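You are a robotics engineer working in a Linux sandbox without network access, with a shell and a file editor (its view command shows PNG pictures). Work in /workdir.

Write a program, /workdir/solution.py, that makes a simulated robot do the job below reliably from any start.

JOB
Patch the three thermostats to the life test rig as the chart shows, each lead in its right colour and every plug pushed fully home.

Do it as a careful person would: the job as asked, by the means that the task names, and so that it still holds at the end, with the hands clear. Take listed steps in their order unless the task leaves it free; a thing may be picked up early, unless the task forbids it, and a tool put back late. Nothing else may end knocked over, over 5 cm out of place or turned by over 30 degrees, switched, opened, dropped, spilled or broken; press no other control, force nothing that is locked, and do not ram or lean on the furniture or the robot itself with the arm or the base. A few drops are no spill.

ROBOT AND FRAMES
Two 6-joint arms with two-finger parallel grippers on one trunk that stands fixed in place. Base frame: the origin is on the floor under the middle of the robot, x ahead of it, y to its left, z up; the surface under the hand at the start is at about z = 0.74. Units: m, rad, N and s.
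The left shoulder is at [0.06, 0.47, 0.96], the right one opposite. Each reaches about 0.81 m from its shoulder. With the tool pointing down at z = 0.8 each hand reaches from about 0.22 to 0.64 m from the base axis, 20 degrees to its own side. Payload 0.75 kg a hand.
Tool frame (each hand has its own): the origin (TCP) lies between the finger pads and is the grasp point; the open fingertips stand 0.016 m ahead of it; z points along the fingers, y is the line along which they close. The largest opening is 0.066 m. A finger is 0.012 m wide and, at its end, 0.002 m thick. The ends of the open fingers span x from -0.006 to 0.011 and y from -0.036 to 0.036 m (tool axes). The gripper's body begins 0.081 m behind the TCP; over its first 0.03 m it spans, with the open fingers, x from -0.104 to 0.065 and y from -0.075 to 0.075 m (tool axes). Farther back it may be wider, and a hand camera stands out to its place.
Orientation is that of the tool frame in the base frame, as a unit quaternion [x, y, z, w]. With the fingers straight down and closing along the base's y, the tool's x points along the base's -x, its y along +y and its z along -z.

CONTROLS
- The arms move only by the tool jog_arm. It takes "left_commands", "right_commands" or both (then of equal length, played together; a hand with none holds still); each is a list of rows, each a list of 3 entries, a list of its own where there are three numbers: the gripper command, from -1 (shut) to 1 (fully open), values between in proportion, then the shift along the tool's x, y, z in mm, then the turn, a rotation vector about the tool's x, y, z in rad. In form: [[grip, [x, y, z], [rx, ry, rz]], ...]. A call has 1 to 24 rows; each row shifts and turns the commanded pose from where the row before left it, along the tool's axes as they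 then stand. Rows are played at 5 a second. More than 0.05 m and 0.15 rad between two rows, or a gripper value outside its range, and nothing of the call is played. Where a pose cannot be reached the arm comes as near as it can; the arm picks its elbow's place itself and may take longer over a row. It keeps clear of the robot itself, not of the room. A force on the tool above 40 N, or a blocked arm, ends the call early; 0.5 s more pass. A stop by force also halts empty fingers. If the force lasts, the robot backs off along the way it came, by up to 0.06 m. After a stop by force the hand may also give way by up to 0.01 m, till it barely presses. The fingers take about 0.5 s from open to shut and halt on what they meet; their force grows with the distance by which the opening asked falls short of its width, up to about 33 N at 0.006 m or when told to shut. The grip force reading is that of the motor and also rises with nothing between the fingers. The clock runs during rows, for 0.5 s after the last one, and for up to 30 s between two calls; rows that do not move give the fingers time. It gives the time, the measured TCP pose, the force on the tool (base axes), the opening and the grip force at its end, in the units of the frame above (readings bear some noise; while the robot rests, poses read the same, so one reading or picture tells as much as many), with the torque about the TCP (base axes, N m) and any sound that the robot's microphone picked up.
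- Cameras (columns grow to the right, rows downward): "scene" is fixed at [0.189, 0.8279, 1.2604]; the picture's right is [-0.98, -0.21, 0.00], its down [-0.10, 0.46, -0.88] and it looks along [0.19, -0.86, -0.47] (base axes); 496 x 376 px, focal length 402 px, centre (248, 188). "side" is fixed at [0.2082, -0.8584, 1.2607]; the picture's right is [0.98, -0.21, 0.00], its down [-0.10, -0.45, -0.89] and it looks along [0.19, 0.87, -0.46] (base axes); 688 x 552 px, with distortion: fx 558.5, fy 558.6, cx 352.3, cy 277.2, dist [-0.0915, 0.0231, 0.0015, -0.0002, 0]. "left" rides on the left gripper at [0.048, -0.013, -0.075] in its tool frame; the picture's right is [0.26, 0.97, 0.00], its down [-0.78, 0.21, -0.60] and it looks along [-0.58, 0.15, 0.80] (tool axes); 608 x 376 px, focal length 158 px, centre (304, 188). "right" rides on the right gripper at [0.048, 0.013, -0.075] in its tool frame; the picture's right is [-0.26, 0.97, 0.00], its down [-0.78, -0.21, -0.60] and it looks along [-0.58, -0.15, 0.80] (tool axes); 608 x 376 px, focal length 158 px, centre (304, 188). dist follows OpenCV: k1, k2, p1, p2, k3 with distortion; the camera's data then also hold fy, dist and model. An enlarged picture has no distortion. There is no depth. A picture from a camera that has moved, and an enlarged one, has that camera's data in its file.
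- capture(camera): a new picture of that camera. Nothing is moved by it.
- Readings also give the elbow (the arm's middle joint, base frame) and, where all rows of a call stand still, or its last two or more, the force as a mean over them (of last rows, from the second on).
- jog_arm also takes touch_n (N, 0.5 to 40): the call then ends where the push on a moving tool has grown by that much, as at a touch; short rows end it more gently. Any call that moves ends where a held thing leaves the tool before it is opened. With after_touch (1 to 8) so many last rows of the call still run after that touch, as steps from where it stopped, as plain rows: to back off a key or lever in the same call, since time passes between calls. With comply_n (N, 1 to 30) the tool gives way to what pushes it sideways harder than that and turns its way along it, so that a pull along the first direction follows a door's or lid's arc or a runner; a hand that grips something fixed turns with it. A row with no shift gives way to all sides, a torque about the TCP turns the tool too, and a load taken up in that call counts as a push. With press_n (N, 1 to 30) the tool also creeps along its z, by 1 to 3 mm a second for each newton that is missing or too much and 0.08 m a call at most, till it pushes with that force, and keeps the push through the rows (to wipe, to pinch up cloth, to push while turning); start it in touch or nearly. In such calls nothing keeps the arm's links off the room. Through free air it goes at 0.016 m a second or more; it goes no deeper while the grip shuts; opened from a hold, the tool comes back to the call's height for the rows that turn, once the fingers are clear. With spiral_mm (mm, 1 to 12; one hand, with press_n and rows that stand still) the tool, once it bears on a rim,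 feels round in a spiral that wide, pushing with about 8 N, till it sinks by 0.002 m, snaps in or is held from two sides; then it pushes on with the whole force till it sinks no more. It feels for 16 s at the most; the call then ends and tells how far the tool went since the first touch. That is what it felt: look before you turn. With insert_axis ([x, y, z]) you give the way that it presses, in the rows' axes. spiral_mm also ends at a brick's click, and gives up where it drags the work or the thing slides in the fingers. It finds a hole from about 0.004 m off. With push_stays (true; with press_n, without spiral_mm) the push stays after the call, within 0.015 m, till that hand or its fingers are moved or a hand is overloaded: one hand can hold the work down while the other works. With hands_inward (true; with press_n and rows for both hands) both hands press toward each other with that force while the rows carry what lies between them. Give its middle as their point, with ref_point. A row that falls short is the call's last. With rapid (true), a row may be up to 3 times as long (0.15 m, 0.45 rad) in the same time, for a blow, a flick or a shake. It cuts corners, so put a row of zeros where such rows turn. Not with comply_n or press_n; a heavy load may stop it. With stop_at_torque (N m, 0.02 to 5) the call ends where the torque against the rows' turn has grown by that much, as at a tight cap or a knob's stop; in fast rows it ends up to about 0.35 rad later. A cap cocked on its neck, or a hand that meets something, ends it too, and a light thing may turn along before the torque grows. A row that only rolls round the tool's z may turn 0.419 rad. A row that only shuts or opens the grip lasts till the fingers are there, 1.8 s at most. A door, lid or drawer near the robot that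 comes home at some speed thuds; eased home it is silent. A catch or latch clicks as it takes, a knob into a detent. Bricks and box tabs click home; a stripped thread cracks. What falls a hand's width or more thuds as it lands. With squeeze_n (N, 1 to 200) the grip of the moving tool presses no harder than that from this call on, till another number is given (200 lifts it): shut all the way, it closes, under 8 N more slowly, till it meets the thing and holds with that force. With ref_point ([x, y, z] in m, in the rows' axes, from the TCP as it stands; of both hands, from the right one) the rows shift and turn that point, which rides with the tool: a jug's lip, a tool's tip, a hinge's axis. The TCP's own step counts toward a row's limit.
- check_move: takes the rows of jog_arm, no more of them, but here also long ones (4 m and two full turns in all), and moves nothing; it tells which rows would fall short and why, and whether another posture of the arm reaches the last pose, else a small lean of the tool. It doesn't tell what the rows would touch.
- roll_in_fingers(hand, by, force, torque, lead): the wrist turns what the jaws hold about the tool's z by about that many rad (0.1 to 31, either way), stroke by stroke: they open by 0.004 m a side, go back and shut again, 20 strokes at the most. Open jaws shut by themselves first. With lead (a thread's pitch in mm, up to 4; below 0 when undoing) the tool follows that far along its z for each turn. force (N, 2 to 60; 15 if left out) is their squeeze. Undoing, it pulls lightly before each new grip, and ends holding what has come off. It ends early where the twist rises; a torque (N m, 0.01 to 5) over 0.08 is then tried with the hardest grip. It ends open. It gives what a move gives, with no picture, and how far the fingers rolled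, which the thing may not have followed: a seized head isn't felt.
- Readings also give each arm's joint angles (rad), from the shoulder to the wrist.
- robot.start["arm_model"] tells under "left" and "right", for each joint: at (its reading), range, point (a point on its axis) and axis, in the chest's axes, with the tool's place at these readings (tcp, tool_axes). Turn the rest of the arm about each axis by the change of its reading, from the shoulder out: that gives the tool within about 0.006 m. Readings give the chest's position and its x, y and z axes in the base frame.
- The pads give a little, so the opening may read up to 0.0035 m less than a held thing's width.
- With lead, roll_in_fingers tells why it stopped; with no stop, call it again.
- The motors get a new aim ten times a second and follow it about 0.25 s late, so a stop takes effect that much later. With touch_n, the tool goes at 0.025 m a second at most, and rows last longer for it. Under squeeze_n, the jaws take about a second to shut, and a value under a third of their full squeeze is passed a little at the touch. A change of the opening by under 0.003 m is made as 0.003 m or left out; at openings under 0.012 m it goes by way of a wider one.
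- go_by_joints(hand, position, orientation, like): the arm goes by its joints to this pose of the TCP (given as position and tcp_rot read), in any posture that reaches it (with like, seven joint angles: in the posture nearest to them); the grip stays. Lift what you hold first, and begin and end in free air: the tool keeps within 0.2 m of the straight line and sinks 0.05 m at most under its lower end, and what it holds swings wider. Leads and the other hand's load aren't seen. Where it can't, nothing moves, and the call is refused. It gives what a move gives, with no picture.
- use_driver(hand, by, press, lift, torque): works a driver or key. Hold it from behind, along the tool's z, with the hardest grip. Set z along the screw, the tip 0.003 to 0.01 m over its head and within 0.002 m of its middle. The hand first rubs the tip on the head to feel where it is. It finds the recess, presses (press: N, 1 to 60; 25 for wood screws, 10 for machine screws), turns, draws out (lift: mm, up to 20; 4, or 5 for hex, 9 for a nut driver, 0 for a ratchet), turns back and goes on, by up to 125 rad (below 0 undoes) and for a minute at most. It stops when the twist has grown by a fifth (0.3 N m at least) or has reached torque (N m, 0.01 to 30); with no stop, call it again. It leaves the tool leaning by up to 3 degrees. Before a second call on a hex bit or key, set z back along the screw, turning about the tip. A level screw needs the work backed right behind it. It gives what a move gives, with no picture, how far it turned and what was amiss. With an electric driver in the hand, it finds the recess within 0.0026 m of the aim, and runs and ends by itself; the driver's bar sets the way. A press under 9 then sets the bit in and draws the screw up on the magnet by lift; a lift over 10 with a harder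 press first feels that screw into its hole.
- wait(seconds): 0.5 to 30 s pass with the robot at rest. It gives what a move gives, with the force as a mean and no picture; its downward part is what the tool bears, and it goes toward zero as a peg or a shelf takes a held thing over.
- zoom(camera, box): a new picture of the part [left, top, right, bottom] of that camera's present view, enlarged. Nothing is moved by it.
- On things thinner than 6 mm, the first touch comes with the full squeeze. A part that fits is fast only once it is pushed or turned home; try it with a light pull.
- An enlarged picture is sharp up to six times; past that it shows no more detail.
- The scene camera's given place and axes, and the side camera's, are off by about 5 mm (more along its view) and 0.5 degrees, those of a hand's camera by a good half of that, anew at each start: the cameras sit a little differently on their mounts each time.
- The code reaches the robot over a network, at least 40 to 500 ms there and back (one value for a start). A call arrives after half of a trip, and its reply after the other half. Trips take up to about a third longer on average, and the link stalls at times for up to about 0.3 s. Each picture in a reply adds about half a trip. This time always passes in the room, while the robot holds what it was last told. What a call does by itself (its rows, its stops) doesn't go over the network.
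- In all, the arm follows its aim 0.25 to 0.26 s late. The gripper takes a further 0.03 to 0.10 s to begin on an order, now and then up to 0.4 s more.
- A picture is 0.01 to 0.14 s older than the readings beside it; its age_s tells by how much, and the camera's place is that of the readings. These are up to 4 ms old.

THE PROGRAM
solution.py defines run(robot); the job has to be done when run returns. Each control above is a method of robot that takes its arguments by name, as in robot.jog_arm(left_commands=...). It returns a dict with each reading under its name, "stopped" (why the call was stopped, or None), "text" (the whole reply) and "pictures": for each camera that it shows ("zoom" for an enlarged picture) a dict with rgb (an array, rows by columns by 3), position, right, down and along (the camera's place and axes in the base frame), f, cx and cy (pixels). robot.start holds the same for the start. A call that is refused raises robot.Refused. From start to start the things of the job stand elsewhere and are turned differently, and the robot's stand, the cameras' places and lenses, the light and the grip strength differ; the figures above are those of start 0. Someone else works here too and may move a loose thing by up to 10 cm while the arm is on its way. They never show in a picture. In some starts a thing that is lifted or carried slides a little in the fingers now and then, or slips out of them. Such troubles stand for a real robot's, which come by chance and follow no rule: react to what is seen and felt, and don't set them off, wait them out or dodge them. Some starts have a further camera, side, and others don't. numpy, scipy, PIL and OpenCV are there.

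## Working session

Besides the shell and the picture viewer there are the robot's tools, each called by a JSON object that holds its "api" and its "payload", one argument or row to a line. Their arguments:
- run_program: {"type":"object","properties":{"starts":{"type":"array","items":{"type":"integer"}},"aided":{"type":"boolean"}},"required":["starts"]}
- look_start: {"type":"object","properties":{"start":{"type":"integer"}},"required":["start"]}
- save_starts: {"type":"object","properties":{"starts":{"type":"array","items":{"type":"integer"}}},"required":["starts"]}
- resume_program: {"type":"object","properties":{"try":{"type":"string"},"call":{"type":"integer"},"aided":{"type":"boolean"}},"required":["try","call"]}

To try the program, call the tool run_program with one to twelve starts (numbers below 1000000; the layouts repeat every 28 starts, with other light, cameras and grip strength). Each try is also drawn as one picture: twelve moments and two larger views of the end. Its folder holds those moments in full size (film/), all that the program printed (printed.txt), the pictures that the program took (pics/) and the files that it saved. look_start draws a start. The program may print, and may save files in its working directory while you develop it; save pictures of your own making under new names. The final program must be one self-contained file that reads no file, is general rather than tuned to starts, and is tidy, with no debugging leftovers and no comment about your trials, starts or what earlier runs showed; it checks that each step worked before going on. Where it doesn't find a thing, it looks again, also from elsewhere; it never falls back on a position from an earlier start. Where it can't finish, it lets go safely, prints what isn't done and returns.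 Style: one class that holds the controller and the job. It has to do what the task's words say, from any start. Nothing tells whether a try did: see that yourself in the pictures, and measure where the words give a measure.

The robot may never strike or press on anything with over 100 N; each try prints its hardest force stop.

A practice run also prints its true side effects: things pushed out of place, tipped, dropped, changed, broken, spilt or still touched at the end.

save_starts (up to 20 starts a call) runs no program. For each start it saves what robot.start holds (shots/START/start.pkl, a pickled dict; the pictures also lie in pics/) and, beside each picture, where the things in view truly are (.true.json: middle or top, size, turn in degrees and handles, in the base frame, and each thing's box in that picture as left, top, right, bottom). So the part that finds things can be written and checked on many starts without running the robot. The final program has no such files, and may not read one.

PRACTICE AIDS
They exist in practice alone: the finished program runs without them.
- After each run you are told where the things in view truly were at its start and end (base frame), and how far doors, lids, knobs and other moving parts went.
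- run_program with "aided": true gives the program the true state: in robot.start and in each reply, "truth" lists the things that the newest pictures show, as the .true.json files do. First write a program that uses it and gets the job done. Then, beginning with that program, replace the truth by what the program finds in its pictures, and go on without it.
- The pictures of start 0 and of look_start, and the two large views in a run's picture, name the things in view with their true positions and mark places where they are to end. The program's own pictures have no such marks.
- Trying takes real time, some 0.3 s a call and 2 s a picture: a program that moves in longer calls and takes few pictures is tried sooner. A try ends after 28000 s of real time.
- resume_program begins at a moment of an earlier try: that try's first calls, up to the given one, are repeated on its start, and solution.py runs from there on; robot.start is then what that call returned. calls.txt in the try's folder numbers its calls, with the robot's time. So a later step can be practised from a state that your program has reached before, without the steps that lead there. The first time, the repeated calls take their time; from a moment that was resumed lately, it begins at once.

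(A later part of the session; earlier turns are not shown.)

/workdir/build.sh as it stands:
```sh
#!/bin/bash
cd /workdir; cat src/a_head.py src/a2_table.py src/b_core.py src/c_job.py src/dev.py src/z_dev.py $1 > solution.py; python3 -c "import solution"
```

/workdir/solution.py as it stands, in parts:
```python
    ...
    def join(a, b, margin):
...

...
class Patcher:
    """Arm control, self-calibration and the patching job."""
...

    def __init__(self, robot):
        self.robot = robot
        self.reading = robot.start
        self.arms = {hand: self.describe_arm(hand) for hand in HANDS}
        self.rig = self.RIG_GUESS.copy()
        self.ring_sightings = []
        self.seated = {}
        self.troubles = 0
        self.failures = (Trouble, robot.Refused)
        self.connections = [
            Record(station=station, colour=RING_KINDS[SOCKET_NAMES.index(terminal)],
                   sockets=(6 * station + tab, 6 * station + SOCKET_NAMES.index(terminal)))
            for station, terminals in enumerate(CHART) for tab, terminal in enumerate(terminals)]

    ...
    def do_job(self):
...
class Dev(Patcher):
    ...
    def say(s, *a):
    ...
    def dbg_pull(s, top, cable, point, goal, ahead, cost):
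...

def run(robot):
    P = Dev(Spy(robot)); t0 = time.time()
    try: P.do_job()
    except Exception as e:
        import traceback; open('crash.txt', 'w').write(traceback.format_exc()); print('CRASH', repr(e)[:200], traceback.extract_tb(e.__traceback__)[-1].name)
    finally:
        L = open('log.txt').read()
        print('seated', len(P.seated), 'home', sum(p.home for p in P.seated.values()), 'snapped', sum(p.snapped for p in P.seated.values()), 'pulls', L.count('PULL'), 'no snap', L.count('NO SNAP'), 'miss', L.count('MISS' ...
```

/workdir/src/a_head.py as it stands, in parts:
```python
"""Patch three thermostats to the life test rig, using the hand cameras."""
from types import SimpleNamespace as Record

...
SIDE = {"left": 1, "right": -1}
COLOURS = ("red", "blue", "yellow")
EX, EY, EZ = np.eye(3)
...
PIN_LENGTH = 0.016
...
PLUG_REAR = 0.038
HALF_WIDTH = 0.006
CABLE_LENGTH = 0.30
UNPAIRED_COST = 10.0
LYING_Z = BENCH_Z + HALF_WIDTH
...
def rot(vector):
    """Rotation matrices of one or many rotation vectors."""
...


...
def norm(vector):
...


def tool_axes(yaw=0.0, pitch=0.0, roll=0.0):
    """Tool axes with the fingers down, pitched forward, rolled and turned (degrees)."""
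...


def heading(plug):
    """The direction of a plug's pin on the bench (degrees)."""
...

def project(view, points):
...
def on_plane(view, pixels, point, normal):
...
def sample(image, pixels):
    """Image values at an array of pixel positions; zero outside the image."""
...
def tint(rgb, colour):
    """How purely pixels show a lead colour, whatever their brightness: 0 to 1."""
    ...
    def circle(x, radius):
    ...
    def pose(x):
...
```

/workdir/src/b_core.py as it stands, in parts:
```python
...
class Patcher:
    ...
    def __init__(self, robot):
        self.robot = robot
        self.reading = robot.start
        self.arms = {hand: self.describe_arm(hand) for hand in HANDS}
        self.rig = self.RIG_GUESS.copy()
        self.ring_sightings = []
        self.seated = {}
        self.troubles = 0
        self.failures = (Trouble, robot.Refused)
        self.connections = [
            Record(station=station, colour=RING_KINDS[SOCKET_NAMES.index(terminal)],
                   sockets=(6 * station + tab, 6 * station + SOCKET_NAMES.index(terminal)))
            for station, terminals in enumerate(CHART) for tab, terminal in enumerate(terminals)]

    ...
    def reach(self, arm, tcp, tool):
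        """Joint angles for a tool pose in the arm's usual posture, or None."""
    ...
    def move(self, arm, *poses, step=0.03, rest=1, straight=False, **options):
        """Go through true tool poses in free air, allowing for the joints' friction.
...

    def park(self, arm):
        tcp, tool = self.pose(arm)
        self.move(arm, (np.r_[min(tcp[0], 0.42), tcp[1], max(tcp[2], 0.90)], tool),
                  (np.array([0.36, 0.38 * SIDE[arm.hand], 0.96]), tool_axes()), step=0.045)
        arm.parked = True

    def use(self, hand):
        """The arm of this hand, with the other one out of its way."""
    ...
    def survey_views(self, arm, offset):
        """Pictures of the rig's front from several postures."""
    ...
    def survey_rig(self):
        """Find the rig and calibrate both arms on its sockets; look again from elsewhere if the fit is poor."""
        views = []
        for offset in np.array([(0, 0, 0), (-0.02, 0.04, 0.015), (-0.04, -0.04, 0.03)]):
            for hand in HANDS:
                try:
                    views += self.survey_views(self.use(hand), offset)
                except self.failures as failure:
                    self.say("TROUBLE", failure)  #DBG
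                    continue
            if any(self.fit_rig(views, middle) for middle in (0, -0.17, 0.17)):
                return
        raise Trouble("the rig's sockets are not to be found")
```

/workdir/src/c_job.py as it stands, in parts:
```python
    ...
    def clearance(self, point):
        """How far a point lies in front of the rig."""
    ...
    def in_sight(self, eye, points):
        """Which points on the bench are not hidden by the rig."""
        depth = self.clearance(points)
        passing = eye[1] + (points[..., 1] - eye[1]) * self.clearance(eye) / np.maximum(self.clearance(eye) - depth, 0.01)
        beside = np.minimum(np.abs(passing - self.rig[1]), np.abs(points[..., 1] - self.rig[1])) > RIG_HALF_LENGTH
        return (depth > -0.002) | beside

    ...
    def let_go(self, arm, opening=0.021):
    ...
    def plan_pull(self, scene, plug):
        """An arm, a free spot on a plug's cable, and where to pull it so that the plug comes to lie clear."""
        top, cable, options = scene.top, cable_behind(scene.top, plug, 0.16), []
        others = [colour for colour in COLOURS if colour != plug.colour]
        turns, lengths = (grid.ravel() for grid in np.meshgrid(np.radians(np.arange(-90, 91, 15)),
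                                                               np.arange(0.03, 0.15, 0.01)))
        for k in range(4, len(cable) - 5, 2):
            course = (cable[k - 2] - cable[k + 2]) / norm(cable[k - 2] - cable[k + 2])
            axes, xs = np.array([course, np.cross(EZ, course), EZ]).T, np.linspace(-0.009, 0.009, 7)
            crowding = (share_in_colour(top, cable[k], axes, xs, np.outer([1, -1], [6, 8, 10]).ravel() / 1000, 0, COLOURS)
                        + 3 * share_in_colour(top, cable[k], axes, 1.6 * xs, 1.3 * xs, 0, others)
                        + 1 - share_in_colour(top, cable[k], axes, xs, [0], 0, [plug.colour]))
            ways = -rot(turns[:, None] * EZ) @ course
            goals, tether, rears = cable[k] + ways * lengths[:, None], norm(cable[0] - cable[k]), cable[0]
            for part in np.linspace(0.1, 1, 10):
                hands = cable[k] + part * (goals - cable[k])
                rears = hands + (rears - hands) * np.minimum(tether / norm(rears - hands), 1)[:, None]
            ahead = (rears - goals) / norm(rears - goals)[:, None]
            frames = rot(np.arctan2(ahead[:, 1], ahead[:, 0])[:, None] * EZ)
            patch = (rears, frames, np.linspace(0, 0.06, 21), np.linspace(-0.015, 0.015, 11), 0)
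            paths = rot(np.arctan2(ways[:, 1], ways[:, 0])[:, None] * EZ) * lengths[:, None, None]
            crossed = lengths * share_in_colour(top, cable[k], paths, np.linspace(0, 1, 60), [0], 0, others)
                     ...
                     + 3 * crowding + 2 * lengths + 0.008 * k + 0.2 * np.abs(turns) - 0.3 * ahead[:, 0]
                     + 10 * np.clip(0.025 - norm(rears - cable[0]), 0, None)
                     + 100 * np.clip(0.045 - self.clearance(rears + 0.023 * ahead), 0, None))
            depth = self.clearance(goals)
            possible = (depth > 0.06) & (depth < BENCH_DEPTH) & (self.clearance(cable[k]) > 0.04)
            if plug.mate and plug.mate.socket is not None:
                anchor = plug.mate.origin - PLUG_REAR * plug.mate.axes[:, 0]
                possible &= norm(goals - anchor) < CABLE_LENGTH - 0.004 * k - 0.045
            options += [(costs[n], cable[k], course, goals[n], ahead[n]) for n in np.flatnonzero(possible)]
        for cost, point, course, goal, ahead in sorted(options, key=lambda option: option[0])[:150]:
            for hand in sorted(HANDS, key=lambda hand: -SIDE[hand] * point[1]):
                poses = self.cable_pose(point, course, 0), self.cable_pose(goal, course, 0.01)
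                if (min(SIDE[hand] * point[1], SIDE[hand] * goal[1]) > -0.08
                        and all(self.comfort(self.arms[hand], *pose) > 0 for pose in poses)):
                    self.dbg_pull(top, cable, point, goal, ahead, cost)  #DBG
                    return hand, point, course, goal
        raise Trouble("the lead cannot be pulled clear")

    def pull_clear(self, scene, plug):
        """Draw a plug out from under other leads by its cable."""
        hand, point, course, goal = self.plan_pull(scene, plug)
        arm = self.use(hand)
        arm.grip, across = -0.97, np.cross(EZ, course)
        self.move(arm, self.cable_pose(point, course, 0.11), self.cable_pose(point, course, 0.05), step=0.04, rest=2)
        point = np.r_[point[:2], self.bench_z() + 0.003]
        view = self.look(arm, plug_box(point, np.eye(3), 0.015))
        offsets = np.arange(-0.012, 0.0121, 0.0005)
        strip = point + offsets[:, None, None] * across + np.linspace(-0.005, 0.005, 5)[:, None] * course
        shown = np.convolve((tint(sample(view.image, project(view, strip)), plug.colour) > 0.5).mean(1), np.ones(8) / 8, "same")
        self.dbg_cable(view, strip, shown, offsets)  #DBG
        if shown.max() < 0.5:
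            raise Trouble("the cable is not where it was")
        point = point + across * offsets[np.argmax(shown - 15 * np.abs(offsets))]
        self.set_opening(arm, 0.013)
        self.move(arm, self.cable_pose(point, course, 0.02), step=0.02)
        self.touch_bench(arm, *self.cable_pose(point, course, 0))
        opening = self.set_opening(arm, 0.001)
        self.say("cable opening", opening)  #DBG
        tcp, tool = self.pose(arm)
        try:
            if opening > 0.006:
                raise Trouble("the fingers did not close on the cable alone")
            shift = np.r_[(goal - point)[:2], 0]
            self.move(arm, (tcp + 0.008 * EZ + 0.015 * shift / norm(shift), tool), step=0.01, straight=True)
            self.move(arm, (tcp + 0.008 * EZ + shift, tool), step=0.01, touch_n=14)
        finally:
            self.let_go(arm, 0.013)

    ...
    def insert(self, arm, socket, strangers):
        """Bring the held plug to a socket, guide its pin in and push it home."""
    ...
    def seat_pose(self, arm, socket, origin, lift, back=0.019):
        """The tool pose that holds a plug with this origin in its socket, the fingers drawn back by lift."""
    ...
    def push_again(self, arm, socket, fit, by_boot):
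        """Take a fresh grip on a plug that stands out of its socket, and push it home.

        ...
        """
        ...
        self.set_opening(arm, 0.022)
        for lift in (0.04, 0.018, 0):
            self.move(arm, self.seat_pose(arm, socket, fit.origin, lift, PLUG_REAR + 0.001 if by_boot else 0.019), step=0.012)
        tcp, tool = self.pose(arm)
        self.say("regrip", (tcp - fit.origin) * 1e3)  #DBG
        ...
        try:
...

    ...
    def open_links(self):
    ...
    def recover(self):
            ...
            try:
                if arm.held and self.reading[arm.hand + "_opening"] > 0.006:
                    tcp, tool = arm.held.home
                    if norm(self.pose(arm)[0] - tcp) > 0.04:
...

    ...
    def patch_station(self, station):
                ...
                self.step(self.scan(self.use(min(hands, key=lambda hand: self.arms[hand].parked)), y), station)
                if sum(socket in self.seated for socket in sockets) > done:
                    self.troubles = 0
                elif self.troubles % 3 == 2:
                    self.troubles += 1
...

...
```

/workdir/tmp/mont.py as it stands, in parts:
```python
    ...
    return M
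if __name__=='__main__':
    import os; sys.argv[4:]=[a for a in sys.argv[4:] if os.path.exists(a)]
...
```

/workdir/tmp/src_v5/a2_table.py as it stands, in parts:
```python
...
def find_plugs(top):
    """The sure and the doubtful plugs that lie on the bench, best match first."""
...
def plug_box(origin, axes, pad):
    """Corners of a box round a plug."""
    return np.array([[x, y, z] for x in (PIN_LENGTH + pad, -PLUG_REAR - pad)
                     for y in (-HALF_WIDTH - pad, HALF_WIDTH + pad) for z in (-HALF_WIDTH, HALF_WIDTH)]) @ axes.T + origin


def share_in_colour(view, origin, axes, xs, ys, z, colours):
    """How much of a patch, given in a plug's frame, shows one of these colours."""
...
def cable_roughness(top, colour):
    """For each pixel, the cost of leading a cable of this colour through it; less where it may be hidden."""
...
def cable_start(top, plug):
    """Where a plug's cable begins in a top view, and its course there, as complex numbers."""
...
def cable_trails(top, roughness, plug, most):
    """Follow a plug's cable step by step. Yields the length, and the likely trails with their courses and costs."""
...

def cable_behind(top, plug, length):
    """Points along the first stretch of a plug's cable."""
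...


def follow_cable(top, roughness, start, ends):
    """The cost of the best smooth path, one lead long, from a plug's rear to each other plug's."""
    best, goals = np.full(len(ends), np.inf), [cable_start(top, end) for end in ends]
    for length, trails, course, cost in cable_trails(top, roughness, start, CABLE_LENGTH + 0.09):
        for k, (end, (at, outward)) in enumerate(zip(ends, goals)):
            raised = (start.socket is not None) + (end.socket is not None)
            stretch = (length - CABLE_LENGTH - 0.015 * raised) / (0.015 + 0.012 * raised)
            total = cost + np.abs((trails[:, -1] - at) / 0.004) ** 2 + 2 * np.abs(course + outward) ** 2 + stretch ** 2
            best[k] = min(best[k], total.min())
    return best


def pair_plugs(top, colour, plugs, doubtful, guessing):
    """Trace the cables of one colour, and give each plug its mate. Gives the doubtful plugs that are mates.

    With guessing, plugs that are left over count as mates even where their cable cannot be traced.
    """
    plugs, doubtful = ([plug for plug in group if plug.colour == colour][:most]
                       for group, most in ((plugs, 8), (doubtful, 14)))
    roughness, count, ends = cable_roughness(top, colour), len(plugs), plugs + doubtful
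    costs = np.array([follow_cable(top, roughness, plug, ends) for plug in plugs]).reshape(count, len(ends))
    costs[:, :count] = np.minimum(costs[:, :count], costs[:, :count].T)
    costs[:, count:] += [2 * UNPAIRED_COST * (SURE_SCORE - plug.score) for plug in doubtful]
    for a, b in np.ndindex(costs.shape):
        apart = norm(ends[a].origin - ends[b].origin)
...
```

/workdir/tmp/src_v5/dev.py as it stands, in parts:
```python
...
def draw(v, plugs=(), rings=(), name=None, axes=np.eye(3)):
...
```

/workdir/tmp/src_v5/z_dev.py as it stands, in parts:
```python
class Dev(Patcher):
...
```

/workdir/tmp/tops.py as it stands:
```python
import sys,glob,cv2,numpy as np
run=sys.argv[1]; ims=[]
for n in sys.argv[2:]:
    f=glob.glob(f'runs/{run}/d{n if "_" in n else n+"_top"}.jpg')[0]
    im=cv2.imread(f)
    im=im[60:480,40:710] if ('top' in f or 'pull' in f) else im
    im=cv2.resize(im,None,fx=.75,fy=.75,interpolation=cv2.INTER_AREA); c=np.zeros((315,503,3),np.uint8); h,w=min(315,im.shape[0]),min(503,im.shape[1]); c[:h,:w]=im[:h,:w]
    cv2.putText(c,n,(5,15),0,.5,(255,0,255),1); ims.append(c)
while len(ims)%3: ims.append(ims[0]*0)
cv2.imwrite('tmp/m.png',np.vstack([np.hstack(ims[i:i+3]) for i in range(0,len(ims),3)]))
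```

View /workdir/tmp/m.png

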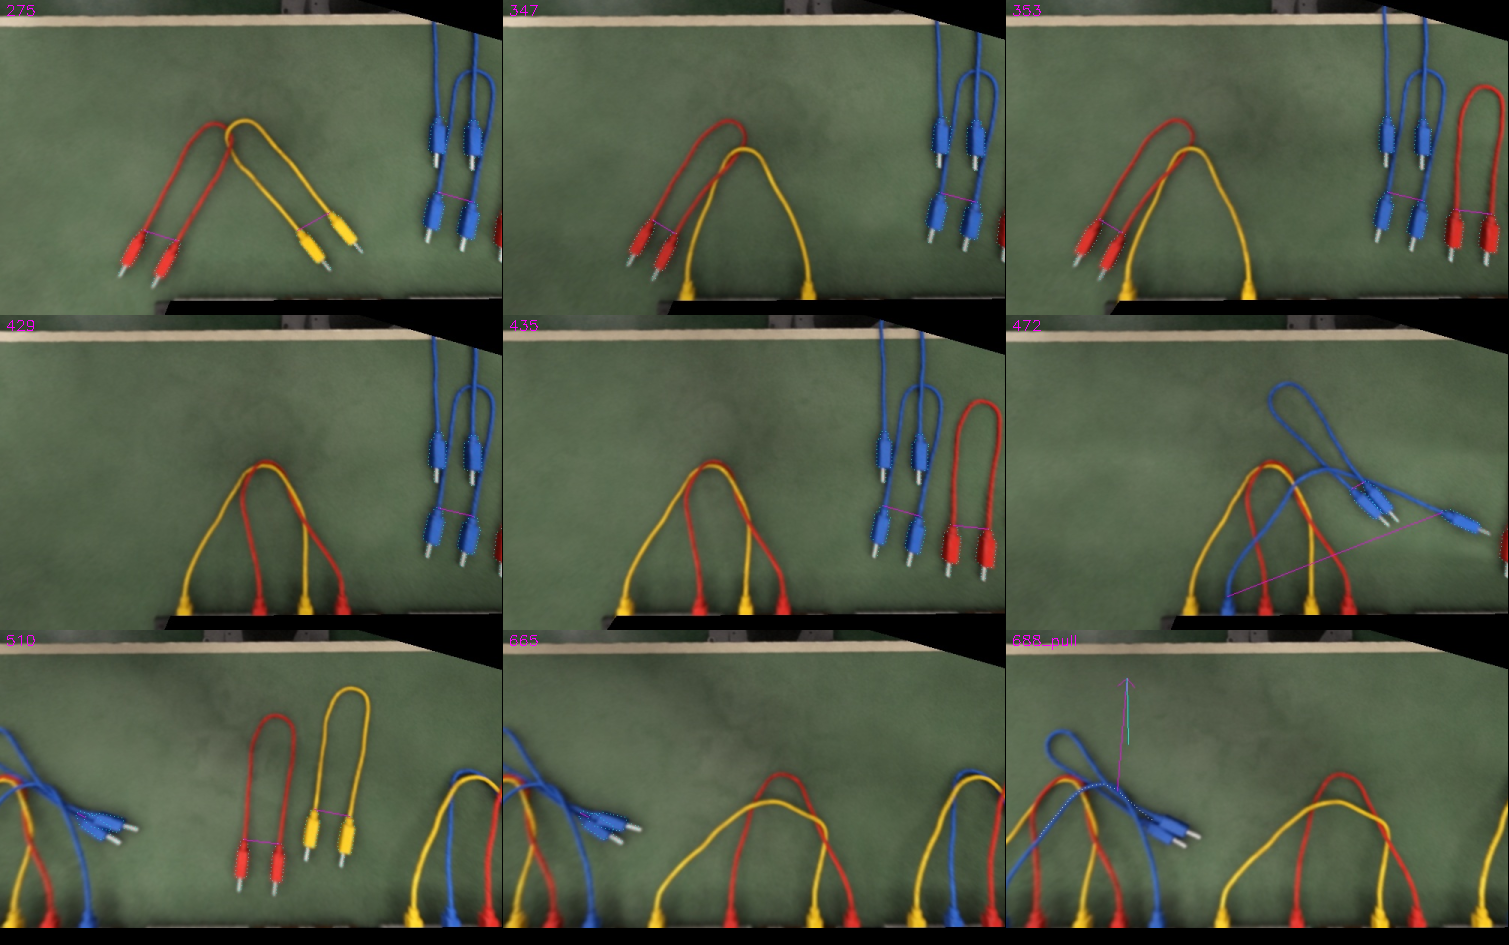

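```bash
cd /workdir; python3 tmp/tops.py 034_start280 767 795_pull 814_pull 833_pull 855_pull 914 931_pull 1041 1071; grep -A22 "^914 ==" runs/034_start280/log.txt | cut -c1-200
```

```text
914 == socket 7 yellow [436.68  72.10 746.00] 88 left pitch=10 roll=0 back=0.018 0
916   far 9.865069934434402 [   0.00   26.41  115.17    1.12 -140.62   16.38] [  0.51 -20.37   6.54   4.71  -8.00  -0.76] [ 0.51 -5.25 14.05  4.71 -9.93  5.61] [ 0.88  1.08  0.64 -0.13  1.60  2.39] t:
917 near [435.35  71.36 748.26] [ 0.43 -0.44 88.05] 0.92
921 near [435.12  71.34 748.10] [ 0.85  0.47 88.29] 0.72
924 touch 22.4 [ 7.69 -9.91 23.82]  0.018
924 TROUBLE a finger stands on something beside the plug
924 TROUBLE the left arm cannot reach [0.44 0.04 0.89]
926   far 9.885863151728994 [ 740.23  494.48 -705.20 -336.39   57.49  822.49] [  1.29 -16.77  -4.68   2.72   0.45  -0.77] [  5.44  -2.42 -12.23   0.90   1.78   4.42] [ 1.02  0.41  1.32 -0.32  1.30  1.
931 checkpoint 931
931 scan y436/73
931 == socket 7 yellow [436.04  72.96 746.00] 88 left pitch=10 roll=0 back=0.018 0
931 PULL [468.34 -81.34 746.00] [ 459.85 -130.61  746.00] 1.94
933 cable at -12.0 0.0
933 TROUBLE the cable is not where it was
939 checkpoint 939
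939 scan y436/74
939 == socket 7 yellow [436.05  74.24 746.00] 88 left pitch=10 roll=0 back=0.018 0
941   far 11.144064844560303 [   0.00   30.90  106.67    0.83 -136.64   15.91] [  6.25 -22.33   8.21   3.79  -3.07   1.72] [ 6.25 -7.78 15.07  3.79 -5.00  8.05] [ 0.88  1.07  0.66 -0.13  1.58  2.39] t
942 near [435.09  71.48 748.14] [ 0.50 -1.03 88.11] 0.91
946 near [435.15  71.41 747.90] [-0.00 -0.73 88.21] 0.54
949 touch 20.6 [ 10.05 -10.10  22.01]  0.018
949 TROUBLE a finger stands on something beside the plug
949 TROUBLE the left arm cannot reach [0.44 0.04 0.89]
```

View /workdir/tmp/m.png

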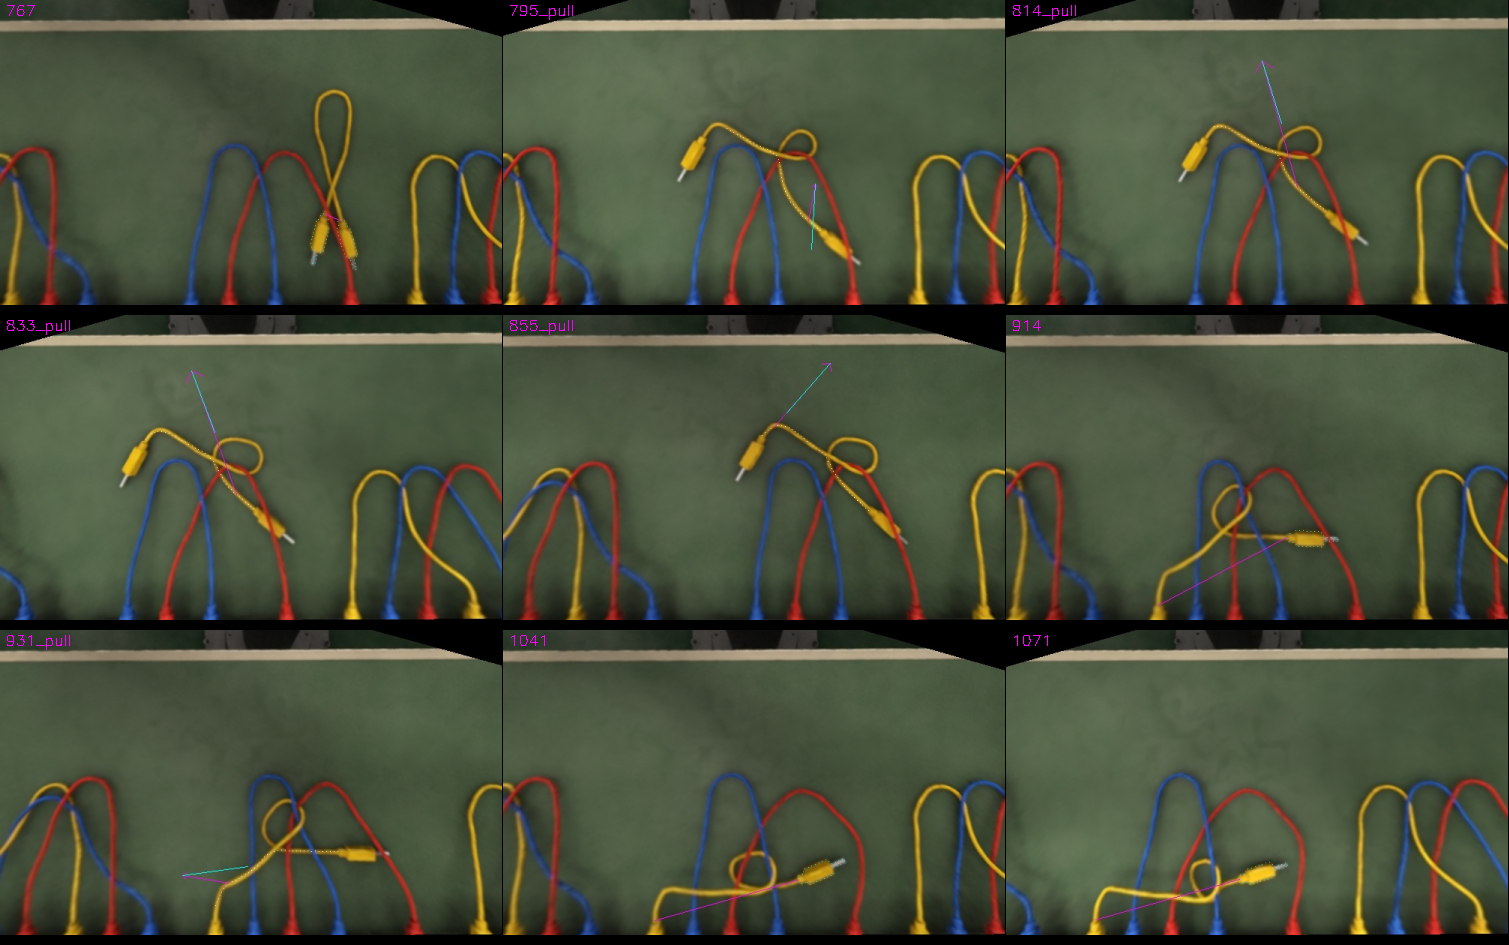

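```bash
cd /workdir; cp -r src tmp/src_v6; python3 - <<'E'
def sub(path, a, b):
    s = open(path).read(); assert s.count(a) == 1, (path, a, s.count(a)); open(path, 'w').write(s.replace(a, b))
B, C, A, T = 'src/b_core.py', 'src/c_job.py', 'src/a_head.py', 'src/a2_table.py'
s = open(T).read()
i, j = s.index('def cable_behind'), s.index('def pair_plugs')
s = s[:i] + '''def follow_cable(top, roughness, start, ends):
    """The costs and the trails of the best smooth paths, one lead long, from a plug's rear to each other plug's."""
    best, paths, goals = np.full(len(ends), np.inf), [None] * len(ends), [cable_start(top, end) for end in ends]
    for length, trails, course, cost in cable_trails(top, roughness, start, CABLE_LENGTH + 0.09):
        for k, (end, (at, outward)) in enumerate(zip(ends, goals)):
            raised = (start.socket is not None) + (end.socket is not None)
            stretch = (length - CABLE_LENGTH - 0.015 * raised) / (0.015 + 0.012 * raised)
            total = cost + np.abs((trails[:, -1] - at) / 0.004) ** 2 + 2 * np.abs(course + outward) ** 2 + stretch ** 2
            if total.min() < best[k]:
                best[k], paths[k] = total.min(), trails[total.argmin()]
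    return best, paths


def cable_behind(top, plug):
    """Points along the nearer half of a plug's cable; traced all the way to its mate where that can be done."""
    roughness = cable_roughness(top, plug.colour)
    costs, trails = follow_cable(top, roughness, plug, [plug.mate] if plug.mate else [])
    if not plug.mate or costs[0] > 2 * UNPAIRED_COST:
        *_, (_, trails, _, _) = cable_trails(top, roughness, plug, 0.16)
    trail = trails[0][:46 if plug.mate and plug.mate.socket is None else 40]
    return on_plane(top, np.c_[trail.real, trail.imag] / top.cell, LYING_Z * EZ, EZ)


''' + s[j:]
open(T, 'w').write(s)
sub(T, "follow_cable(top, roughness, plug, ends) for plug", "follow_cable(top, roughness, plug, ends)[0] for plug")
sub(C, "cable_behind(scene.top, plug, 0.16)", "cable_behind(scene.top, plug)")
sub(C, '''                        + 1 - share_in_colour(top, cable[k], axes, xs, [0], 0, [plug.colour]))
''', '''                        + 1 - share_in_colour(top, cable[k], axes, xs, [0], 0, [plug.colour])
                        + 0.5 * sum(norm(cable[k] - point) < 0.02 for point in self.pulled_at))
''')
sub(C, '''        hand, point, course, goal = self.plan_pull(scene, plug)
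''', '''        hand, point, course, goal = self.plan_pull(scene, plug)
        self.pulled_at.append(point)
''')
sub(C, '''                if sum(socket in self.seated for socket in sockets) > done:
                    self.troubles = 0
''', '''                if sum(socket in self.seated for socket in sockets) > done:
                    self.troubles, self.pulled_at = 0, []
''')
sub(B, "        self.troubles = 0\n", "        self.troubles = 0\n        self.pulled_at = []\n")
sub(B, '''    def park(self, arm):
        tcp, tool = self.pose(arm)
        self.move(arm, (np.r_[min(tcp[0], 0.42), tcp[1], max(tcp[2], 0.90)], tool),
                  (np.array([0.36, 0.38 * SIDE[arm.hand], 0.96]), tool_axes()), step=0.045)
''', '''    def raised_pose(self, arm, farthest, height):
        """A pose above the hand's present one, drawn toward the shoulder as far as is needed to reach it."""
        tcp, tool = self.pose(arm)
        above = np.r_[min(tcp[0], farthest), tcp[1], max(tcp[2], height)]
        points = above + np.outer(np.linspace(0, 0.3, 7), np.r_[(arm.joint_points[0] - above)[:2], 0])
        return next((point for point in points if self.reach(arm, point, tool) is not None), tcp), tool

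    def park(self, arm):
        self.move(arm, self.raised_pose(arm, 0.42, 0.90), (np.array([0.36, 0.38 * SIDE[arm.hand], 0.96]), tool_axes()),
                  step=0.045)
''')
sub(C, '''        tcp, tool = self.pose(arm)
        poses = [(np.r_[min(tcp[0], 0.44), tcp[1], 0.89], tool)] if tcp[2] < 0.87 else []
''', '''        poses = [self.raised_pose(arm, 0.44, 0.89)] if self.pose(arm)[0][2] < 0.87 else []
''')
E
./build.sh; cat > tmp/tp.py <<'E'
import sys,pickle,cv2,numpy as np,time
sys.path.insert(0,'/workdir'); import solution as S; from solution import *
sys.modules['__main__'].__dict__.update(S.__dict__)
ims=[]
for arg in sys.argv[1:]:
    run,n,ox,oy=arg.split(':')
    nn,d=pickle.load(open(f'runs/{run}/cp_{n}.pkl','rb')); P=Dev.__new__(Dev); P.__dict__.update(d); P.pulled_at=[]
    top,seated,rig=pickle.load(open(f'runs/{run}/d{n}_top.pkl','rb')); top.image=top.image.astype(np.float32)
    for p in P.seated.values(): p.mate=None
    st=[P.seated[s] for l in P.open_links() for s in l.sockets if s in P.seated]
    sure,doubt=find_plugs(top); plugs=sure+[p for c in COLOURS for p in pair_plugs(top,c,st+sure,doubt,P.troubles>1)]
    plug=min(plugs,key=lambda p:norm(p.origin[:2]-[float(ox)/1e3,float(oy)/1e3]))
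    im=draw(top); Q=lambda p: tuple(int(x) for x in project(top,p))
    def dp(top,cable,point,goal,ahead,cost):
        for c in cable: cv2.circle(im,Q(c),0,(255,255,255),1)
        cv2.arrowedLine(im,Q(point),Q(goal),(255,0,255),1); cv2.putText(im,'%d %.1f'%(len(P.pulled_at),cost),Q(goal),0,.4,(255,255,255),1)
    P.dbg_pull=dp; t=time.time()
    for k in range(3): P.pulled_at.append(P.plan_pull(Record(top=top,plugs=plugs),plug)[1])
    print(arg,(time.time()-t)/3)
    c=np.zeros((420,670,3),np.uint8); x=im[60:480,40:710]; c[:x.shape[0],:x.shape[1]]=x; ims.append(c)
cv2.imwrite('tmp/m.png',np.vstack([np.hstack(ims[i:i+2]) for i in range(0,len(ims),2)]))
E
python3 tmp/tp.py 034_start281:688:412:-180 034_start281:1053:430:-100 034_start280:814:450:80 034_start280:931:436:73
```

```text
034_start281:688:412:-180 0.43205444018046063
034_start281:1053:430:-100 0.16828139623006186
034_start280:814:450:80 0.17926271756490073
034_start280:931:436:73 0.16519967714945474
```

View /workdir/tmp/m.png

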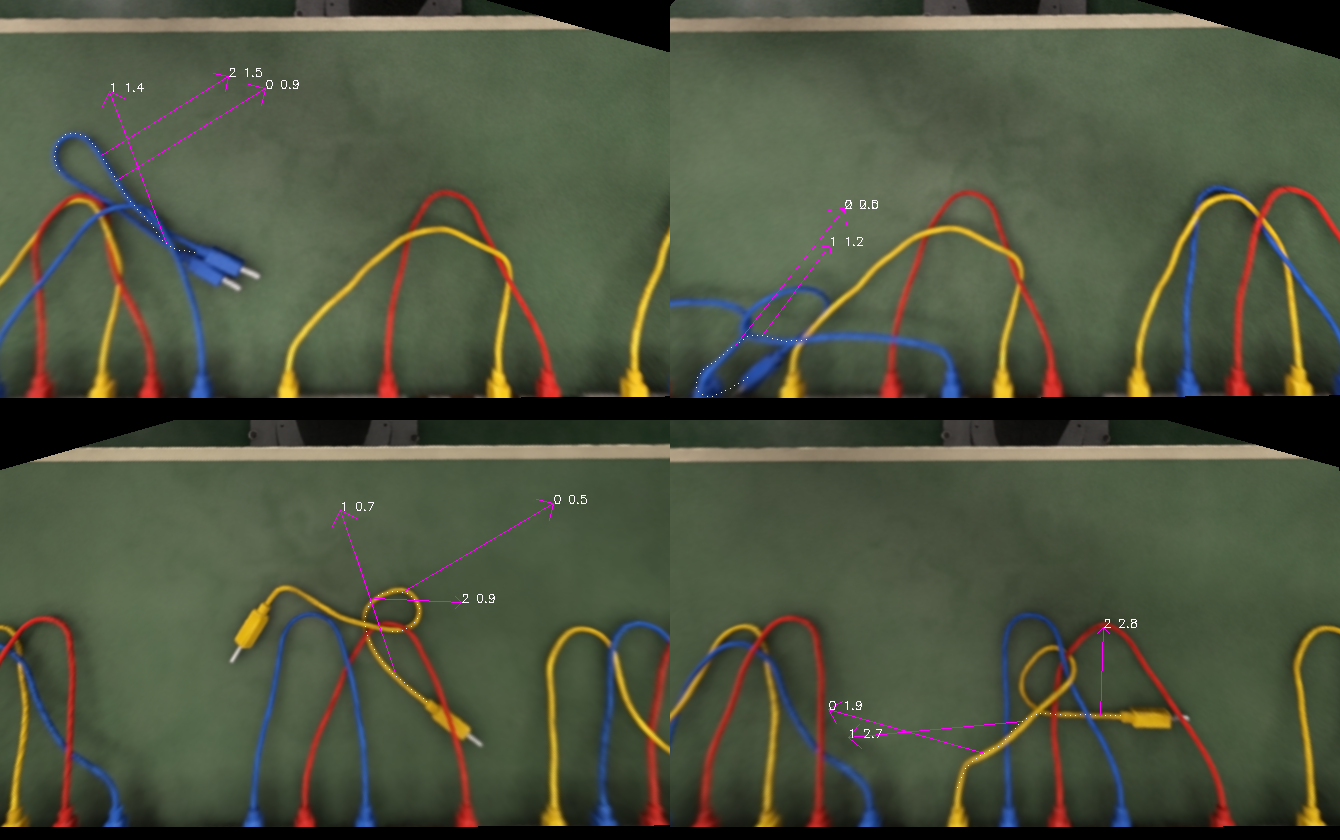

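```bash
cd /workdir; cat > tmp/tq.py <<'E'
import sys,pickle,cv2,numpy as np
sys.path.insert(0,'/workdir'); import solution as S; from solution import *
sys.modules['__main__'].__dict__.update(S.__dict__)
top,seated,rig=pickle.load(open('runs/034_start281/d435_top.pkl','rb')); top.image=top.image.astype(np.float32)
sure,d=find_plugs(top); b=[p for p in sure if p.colour=='blue']; r=cable_roughness(top,'blue'); im=draw(top)
for p in b:
    c,t=follow_cable(top,r,p,b); print(p.origin*1e3,c)
cv2.imwrite('tmp/m.png',cv2.resize(np.hstack([im[:330,450:],cv2.cvtColor((r[:330,450:]*255).astype(np.uint8),8)]),None,fx=1.5,fy=1.5))
E
python3 tmp/tq.py
```

```text
[ 439.92 -133.83  746.00] [42.19  2.24 12.09 62.85]
[449.90 -96.51 746.00] [ 1.87  4.22 40.90 12.97]
[363.17 -88.61 746.00] [18.90 42.15 77.71 50.30]
[ 360.00 -127.09  746.00] [133.24 222.27 143.10 227.44]
```

View /workdir/tmp/m.png

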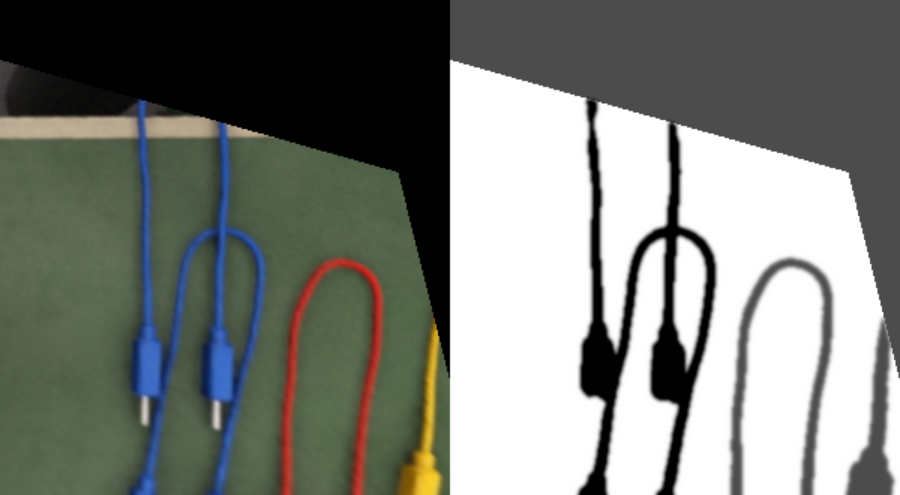

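```bash
cd /workdir; cat > final.py <<'E'
import re, ast
s = ''.join(open(f'/workdir/src/{n}.py').read() for n in ('a_head', 'a2_table', 'b_core', 'c_job'))
s = ''.join(l for l in s.splitlines(True) if not l.rstrip().endswith('#DBG'))
# drop exception names that are no longer used
tree = ast.parse(s); lines = s.splitlines(True)
for node in ast.walk(tree):
    if isinstance(node, ast.ExceptHandler) and node.name and not any(isinstance(n, ast.Name) and n.id == node.name for b in node.body for n in ast.walk(b)):
        lines[node.lineno - 1] = lines[node.lineno - 1].replace(f' as {node.name}:', ':')
s = ''.join(lines) + '\n\ndef run(robot):\n    Patcher(robot).do_job()\n'
s = re.sub(r'\n+(def |class )', r'\n\n\n\1', s)
open('/workdir/solution.py', 'w').write(s)
# lint: unused locals, arguments, names
tree = ast.parse(s)
for f in ast.walk(tree):
    if isinstance(f, ast.FunctionDef):
        st = {n.id for n in ast.walk(f) if isinstance(n, ast.Name) and isinstance(n.ctx, ast.Store)} | {a.arg for a in f.args.args}
        ld = {n.id for n in ast.walk(f) if isinstance(n, ast.Name) and isinstance(n.ctx, ast.Load)}
        if st - ld - {'_', 'self'}: print('unused in', f.name, st - ld - {'_', 'self'})
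        if len(re.findall(r'\b' + f.name + r'\b', s)) < 2 and f.name not in ('run', '__init__'): print('unused def', f.name)
for name in set(re.findall(r'^\s*([A-Z_]+) =', s, re.M)):
    if len(re.findall(r'\b' + name + r'\b', s)) < 2: print('unused const', name)
for n in ast.walk(tree):
    if isinstance(n, ast.Call) and getattr(n.func, 'id', '') == 'Record':
        for k in n.keywords:
            if k.arg and not re.search(r'\.' + k.arg + r'\b', s): print('unused field', k.arg)
print('long lines', [(i + 1, len(l)) for i, l in enumerate(s.splitlines()) if len(l) > 120], 'lines', s.count('\n'))
E
python3 final.py; python3 -c "import solution"; grep -n "say\|dbg\|DBG\|open(" solution.py
```

```text
unused in plan_pull {'cost'}
long lines [(288, 121), (326, 125), (331, 124), (366, 122), (379, 121), (386, 121), (492, 122), (638, 124), (698, 122), (898, 122), (1122, 123), (1145, 122), (1189, 128), (1289, 123), (1336, 126)] lines 1507
```

```bash
cd /workdir; python3 - <<'E'
def sub(path, a, b):
    s = open(path).read(); assert s.count(a) == 1, (path, a, s.count(a)); open(path, 'w').write(s.replace(a, b))
B, C, A, T = 'src/b_core.py', 'src/c_job.py', 'src/a_head.py', 'src/a2_table.py'
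sub(C, "for cost, point, course, goal, ahead in sorted(options", "for _, point, course, goal in sorted(options")
sub(C, "options += [(costs[n], cable[k], course, goals[n], ahead[n]) for", "options += [(costs[n], cable[k], course, goals[n]) for")
sub(C, "self.dbg_pull(top, cable, point, goal, ahead, cost)", "self.dbg_pull(top, cable, point, goal, 0 * goal, _)")
E
python3 final.py; for n in 288 326 331 366 379 386 492 638 698 898 1122 1145 1189 1289 1336; do sed -n "${n}p" solution.py; done
```

```text
long lines [(288, 121), (326, 125), (331, 124), (366, 122), (379, 121), (386, 121), (492, 122), (638, 124), (698, 122), (898, 122), (1122, 123), (1145, 122), (1189, 128), (1289, 123), (1336, 126)] lines 1507
        weight *= np.clip((rays[..., 0] / np.abs(rays[..., 2]) + FINGER_SLOPE) / 0.1, 0, 1) ** 2 * in_sight(origin, grid)
    places = complex(*middle[:2]) + np.exp(1j * angle) * np.add.outer(np.arange(-8, 9), 1j * np.arange(-4, 5)).ravel() / 1000
        values.append(sample(image, project(top, np.stack([spots.real, spots.imag, 0 * spots.real + LYING_Z], -1))).mean(1))
                     for y in (-HALF_WIDTH - pad, HALF_WIDTH + pad) for z in (-HALF_WIDTH, HALF_WIDTH)]) @ axes.T + origin
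    return share_in_colour(view, plug.origin, rot(np.radians(heading(plug)) * EZ), np.linspace(-back - 0.008, ahead, 25),
    return share_in_colour(view, plug.origin, rot(np.radians(heading(plug)) * EZ), np.linspace(-0.009, 0.009, 13) - back,
    return (first + (second - first) * (3 * t ** 2 - 2 * t ** 3) + outward * (PLUG_REAR + 3 * reach * t * (1 - t)))[:, :2]
        position, orientation, like = (self.reading[f"{arm.hand}_{key}"] for key in ("position", "tcp_rot", "joint angles"))
                surprise, variance = arm.lead[j] - effect[1] * arm.play[j], effect @ doubt @ effect + self.SCATTER[j] ** 2
        passing = eye[1] + (points[..., 1] - eye[1]) * self.clearance(eye) / np.maximum(self.clearance(eye) - depth, 0.01)
        self.move(arm, (tcp - 0.019 * tool[:, 2], tool), (tcp + 0.025 * (EZ - tool[:, 2]), tool), step=0.02, straight=True)
            crowding = (share_in_colour(top, cable[k], axes, xs, np.outer([1, -1], [6, 8, 10]).ravel() / 1000, 0, COLOURS)
        shown = np.convolve((tint(sample(view.image, project(view, strip)), plug.colour) > 0.5).mean(1), np.ones(8) / 8, "same")
                view = self.see_held(arm, [mouth + rig_axes @ [0, y, z] for y in (-0.012, 0.012) for z in (-0.012, 0.012)])
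            self.move(arm, self.seat_pose(arm, socket, fit.origin, lift, PLUG_REAR + 0.001 if by_boot else 0.019), step=0.012)
```

```bash
cd /workdir; python3 - <<'E'
def sub(path, a, b):
    s = open(path).read(); assert s.count(a) == 1, (path, a, s.count(a)); open(path, 'w').write(s.replace(a, b))
B, C, A, T = 'src/b_core.py', 'src/c_job.py', 'src/a_head.py', 'src/a2_table.py'
sub(T, " ** 2 * in_sight(origin, grid)\n", " ** 2\n        weight *= in_sight(origin, grid)\n")
sub(T, "    places = complex(*middle[:2]) + np.exp(1j * angle) * np.add.outer(np.arange(-8, 9), 1j * np.arange(-4, 5)).ravel() / 1000\n",
 "    shifts = np.add.outer(np.arange(-8, 9), 1j * np.arange(-4, 5)).ravel() / 1000\n    places = complex(*middle[:2]) + np.exp(1j * angle) * shifts\n")
sub(T, "        values.append(sample(image, project(top, np.stack([spots.real, spots.imag, 0 * spots.real + LYING_Z], -1))).mean(1))\n",
 "        spots = np.stack([spots.real, spots.imag, np.full(spots.shape, LYING_Z)], -1)\n        values.append(sample(image, project(top, spots)).mean(1))\n")
sub(T, '''    return np.array([[x, y, z] for x in (PIN_LENGTH + pad, -PLUG_REAR - pad)
                     for y in (-HALF_WIDTH - pad, HALF_WIDTH + pad) for z in (-HALF_WIDTH, HALF_WIDTH)]) @ axes.T + origin
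''', '''    corners = np.array([[x, y, z] for x in (PIN_LENGTH + pad, -PLUG_REAR - pad)
                        for y in (-HALF_WIDTH - pad, HALF_WIDTH + pad) for z in (-HALF_WIDTH, HALF_WIDTH)])
    return corners @ axes.T + origin
''')
sub(T, '''rot(np.radians(heading(plug)) * EZ), np.linspace(-back - 0.008, ahead, 25),
                           (-0.003''', '''rot(np.radians(heading(plug)) * EZ),
                           np.linspace(-back - 0.008, ahead, 25), (-0.003''')
sub(T, '''rot(np.radians(heading(plug)) * EZ), np.linspace(-0.009, 0.009, 13) - back,
                           ys,''', '''rot(np.radians(heading(plug)) * EZ),
                           np.linspace(-0.009, 0.009, 13) - back, ys,''')
sub(T, "    return (first + (second - first) * (3 * t ** 2 - 2 * t ** 3) + outward * (PLUG_REAR + 3 * reach * t * (1 - t)))[:, :2]",
 "    along_rig = first + (second - first) * (3 * t ** 2 - 2 * t ** 3)\n    return (along_rig + outward * (PLUG_REAR + 3 * reach * t * (1 - t)))[:, :2]")
sub(B, '''(self.reading[f"{arm.hand}_{key}"] for key in''', '''(self.reading[f"{arm.hand}_{key}"]
                                       for key in''')
sub(B, "                surprise, variance = arm.lead[j] - effect[1] * arm.play[j], effect @ doubt @ effect + self.SCATTER[j] ** 2\n",
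 "                surprise = arm.lead[j] - effect[1] * arm.play[j]\n                variance = effect @ doubt @ effect + self.SCATTER[j] ** 2\n")
sub(C, '''        depth = self.clearance(points)
        passing = eye[1] + (points[..., 1] - eye[1]) * self.clearance(eye) / np.maximum(self.clearance(eye) - depth, 0.01)
''', '''        depth, eye_depth = self.clearance(points), self.clearance(eye)
        passing = eye[1] + (points[..., 1] - eye[1]) * eye_depth / np.maximum(eye_depth - depth, 0.01)
''')
sub(C, "(EZ - tool[:, 2]), tool), step=0.02, straight=True)", "(EZ - tool[:, 2]), tool),\n                  step=0.02, straight=True)")
sub(C, "            crowding = (share_in_colour(top, cable[k], axes, xs, np.outer([1, -1], [6, 8, 10]).ravel() / 1000, 0, COLOURS)",
 "            beside = np.outer([1, -1], [0.006, 0.008, 0.010]).ravel()\n            crowding = (share_in_colour(top, cable[k], axes, xs, beside, 0, COLOURS)")
sub(C, '''        shown = np.convolve((tint(sample(view.image, project(view, strip)), plug.colour) > 0.5).mean(1), np.ones(8) / 8, "same")
''', '''        coloured = tint(sample(view.image, project(view, strip)), plug.colour) > 0.5
        shown = np.convolve(coloured.mean(1), np.ones(8) / 8, "same")
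''')
sub(C, "[mouth + rig_axes @ [0, y, z] for y in (-0.012, 0.012) for z in (-0.012, 0.012)])", "[mouth + rig_axes @ [0, y, z]\n                                           for y in (-0.012, 0.012) for z in (-0.012, 0.012)])")
sub(C, '''        for lift in (0.04, 0.018, 0):
            self.move(arm, self.seat_pose(arm, socket, fit.origin, lift, PLUG_REAR + 0.001 if by_boot else 0.019), step=0.012)
''', '''        back = PLUG_REAR + 0.001 if by_boot else 0.019
        for lift in (0.04, 0.018, 0):
            self.move(arm, self.seat_pose(arm, socket, fit.origin, lift, back), step=0.012)
''')
E
./build.sh; python3 tmp/tp.py 034_start281:688:412:-180 034_start280:814:450:80; python3 final.py; python3 -c "import solution"; cp solution.py tmp/final_1.py; sed -n '/    def make_sure/,/    # ----/p' solution.py; tail -45 solution.py
```

```text
034_start281:688:412:-180 0.42793504397074383
034_start280:814:450:80 0.18674015998840332
long lines [] lines 1519
    def make_sure(self, arm, socket):
        """Look at the plug in a socket, and push it again unless it has snapped in and stands flush."""
        plug = self.seated[socket]
        for attempt in range(5):
            fit = self.see_seated(arm, socket)
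            if fit:
                if plug.snapped:
                    plug.home = fit.gap < HOME_GAP + 0.0002 * plug.pushes
                else:
                    plug.home = fit.gap < min(0.0005 * plug.pushes, HOME_GAP) and plug.pushes > 0
            if plug.home or attempt == 4:
                break
            if fit:
                plug.pushes += 1
                self.push_again(arm, socket, fit, by_boot=fit.gap < 0.0065 and plug.pushes % 3 > 0)
            else:
                tcp, tool = self.seat_pose(arm, socket, plug.origin, 0.05)
                self.move(arm, (tcp + 0.015 * (-1) ** attempt * EY, tool), rest=2)

    # ------------------------------------------------------------------ the job
                    self.troubles += 1
            except self.failures:
                self.troubles += 1
                self.recover()

    def inspect(self):
        """Look at every seated plug once more."""
        for socket in sorted(self.seated):
            origin = self.seated[socket].origin
            arm = self.use("left" if origin[1] > 0 else "right")
            try:
                if arm.parked:
                    self.move(arm, self.seat_pose(arm, socket, origin, 0.10))
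                self.move(arm, self.seat_pose(arm, socket, origin, 0.055), rest=2)
                self.make_sure(arm, socket)
            except self.failures:
                self.recover()

    def not_done(self):
        return [socket for link in self.connections for socket in link.sockets
                if socket not in self.seated or not self.seated[socket].home]

    def do_job(self):
        try:
            self.survey_rig()
            for _ in range(3):
                for station in (0, 2, 1):
                    self.patch_station(station)
                self.inspect()
                if not self.not_done():
                    break
        except self.failures as trouble:
            print("Stopped:", trouble)
        self.recover()
        for arm in self.arms.values():
            try:
                self.park(arm)
            except self.failures as trouble:
                print(f"The {arm.hand} hand is not parked:", trouble)
        for socket in sorted(self.not_done()):
            print(f"Not done: no plug is home in {SOCKET_NAMES[socket % 6]} of station {'ABC'[socket // 6]}.")


def run(robot):
    Patcher(robot).do_job()
```

```bash
cd /workdir; python3 - <<'E'
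def sub(path, a, b):
    s = open(path).read(); assert s.count(a) == 1, (path, a, s.count(a)); open(path, 'w').write(s.replace(a, b))
B, C, A, T = 'src/b_core.py', 'src/c_job.py', 'src/a_head.py', 'src/a2_table.py'
sub(A, "from types import", "from contextlib import suppress\nfrom types import")
sub(B, "self.failures = (Trouble, robot.Refused)", "self.failures = (Trouble, robot.Refused, np.linalg.LinAlgError)")
sub(C, '''            try:
                if arm.held and self.reading''', '''            with suppress(*self.failures):
                if arm.held and self.reading''')
sub(C, '''            except self.failures:
                pass
            if arm.held:
                self.let_go(arm)
''', '''            with suppress(*self.failures):
                if arm.held:
                    self.let_go(arm)
''')
sub(C, '''            arm = self.use("left" if origin[1] > 0 else "right")
            try:
''', '''            try:
                arm = self.use("left" if origin[1] > 0 else "right")
''')
sub(B, '''                try:
                    views += self.survey_views(self.use(hand), offset)
                except self.failures as failure:
                    self.say("TROUBLE", failure)  #DBG
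                    continue
''', '''                with suppress(*self.failures):
                    views += self.survey_views(self.use(hand), offset)
''')
E
python3 final.py; python3 -c "import solution"; cp solution.py tmp/final_1.py; cp -r src tmp/src_v7
```

```text
long lines [] lines 1517
```

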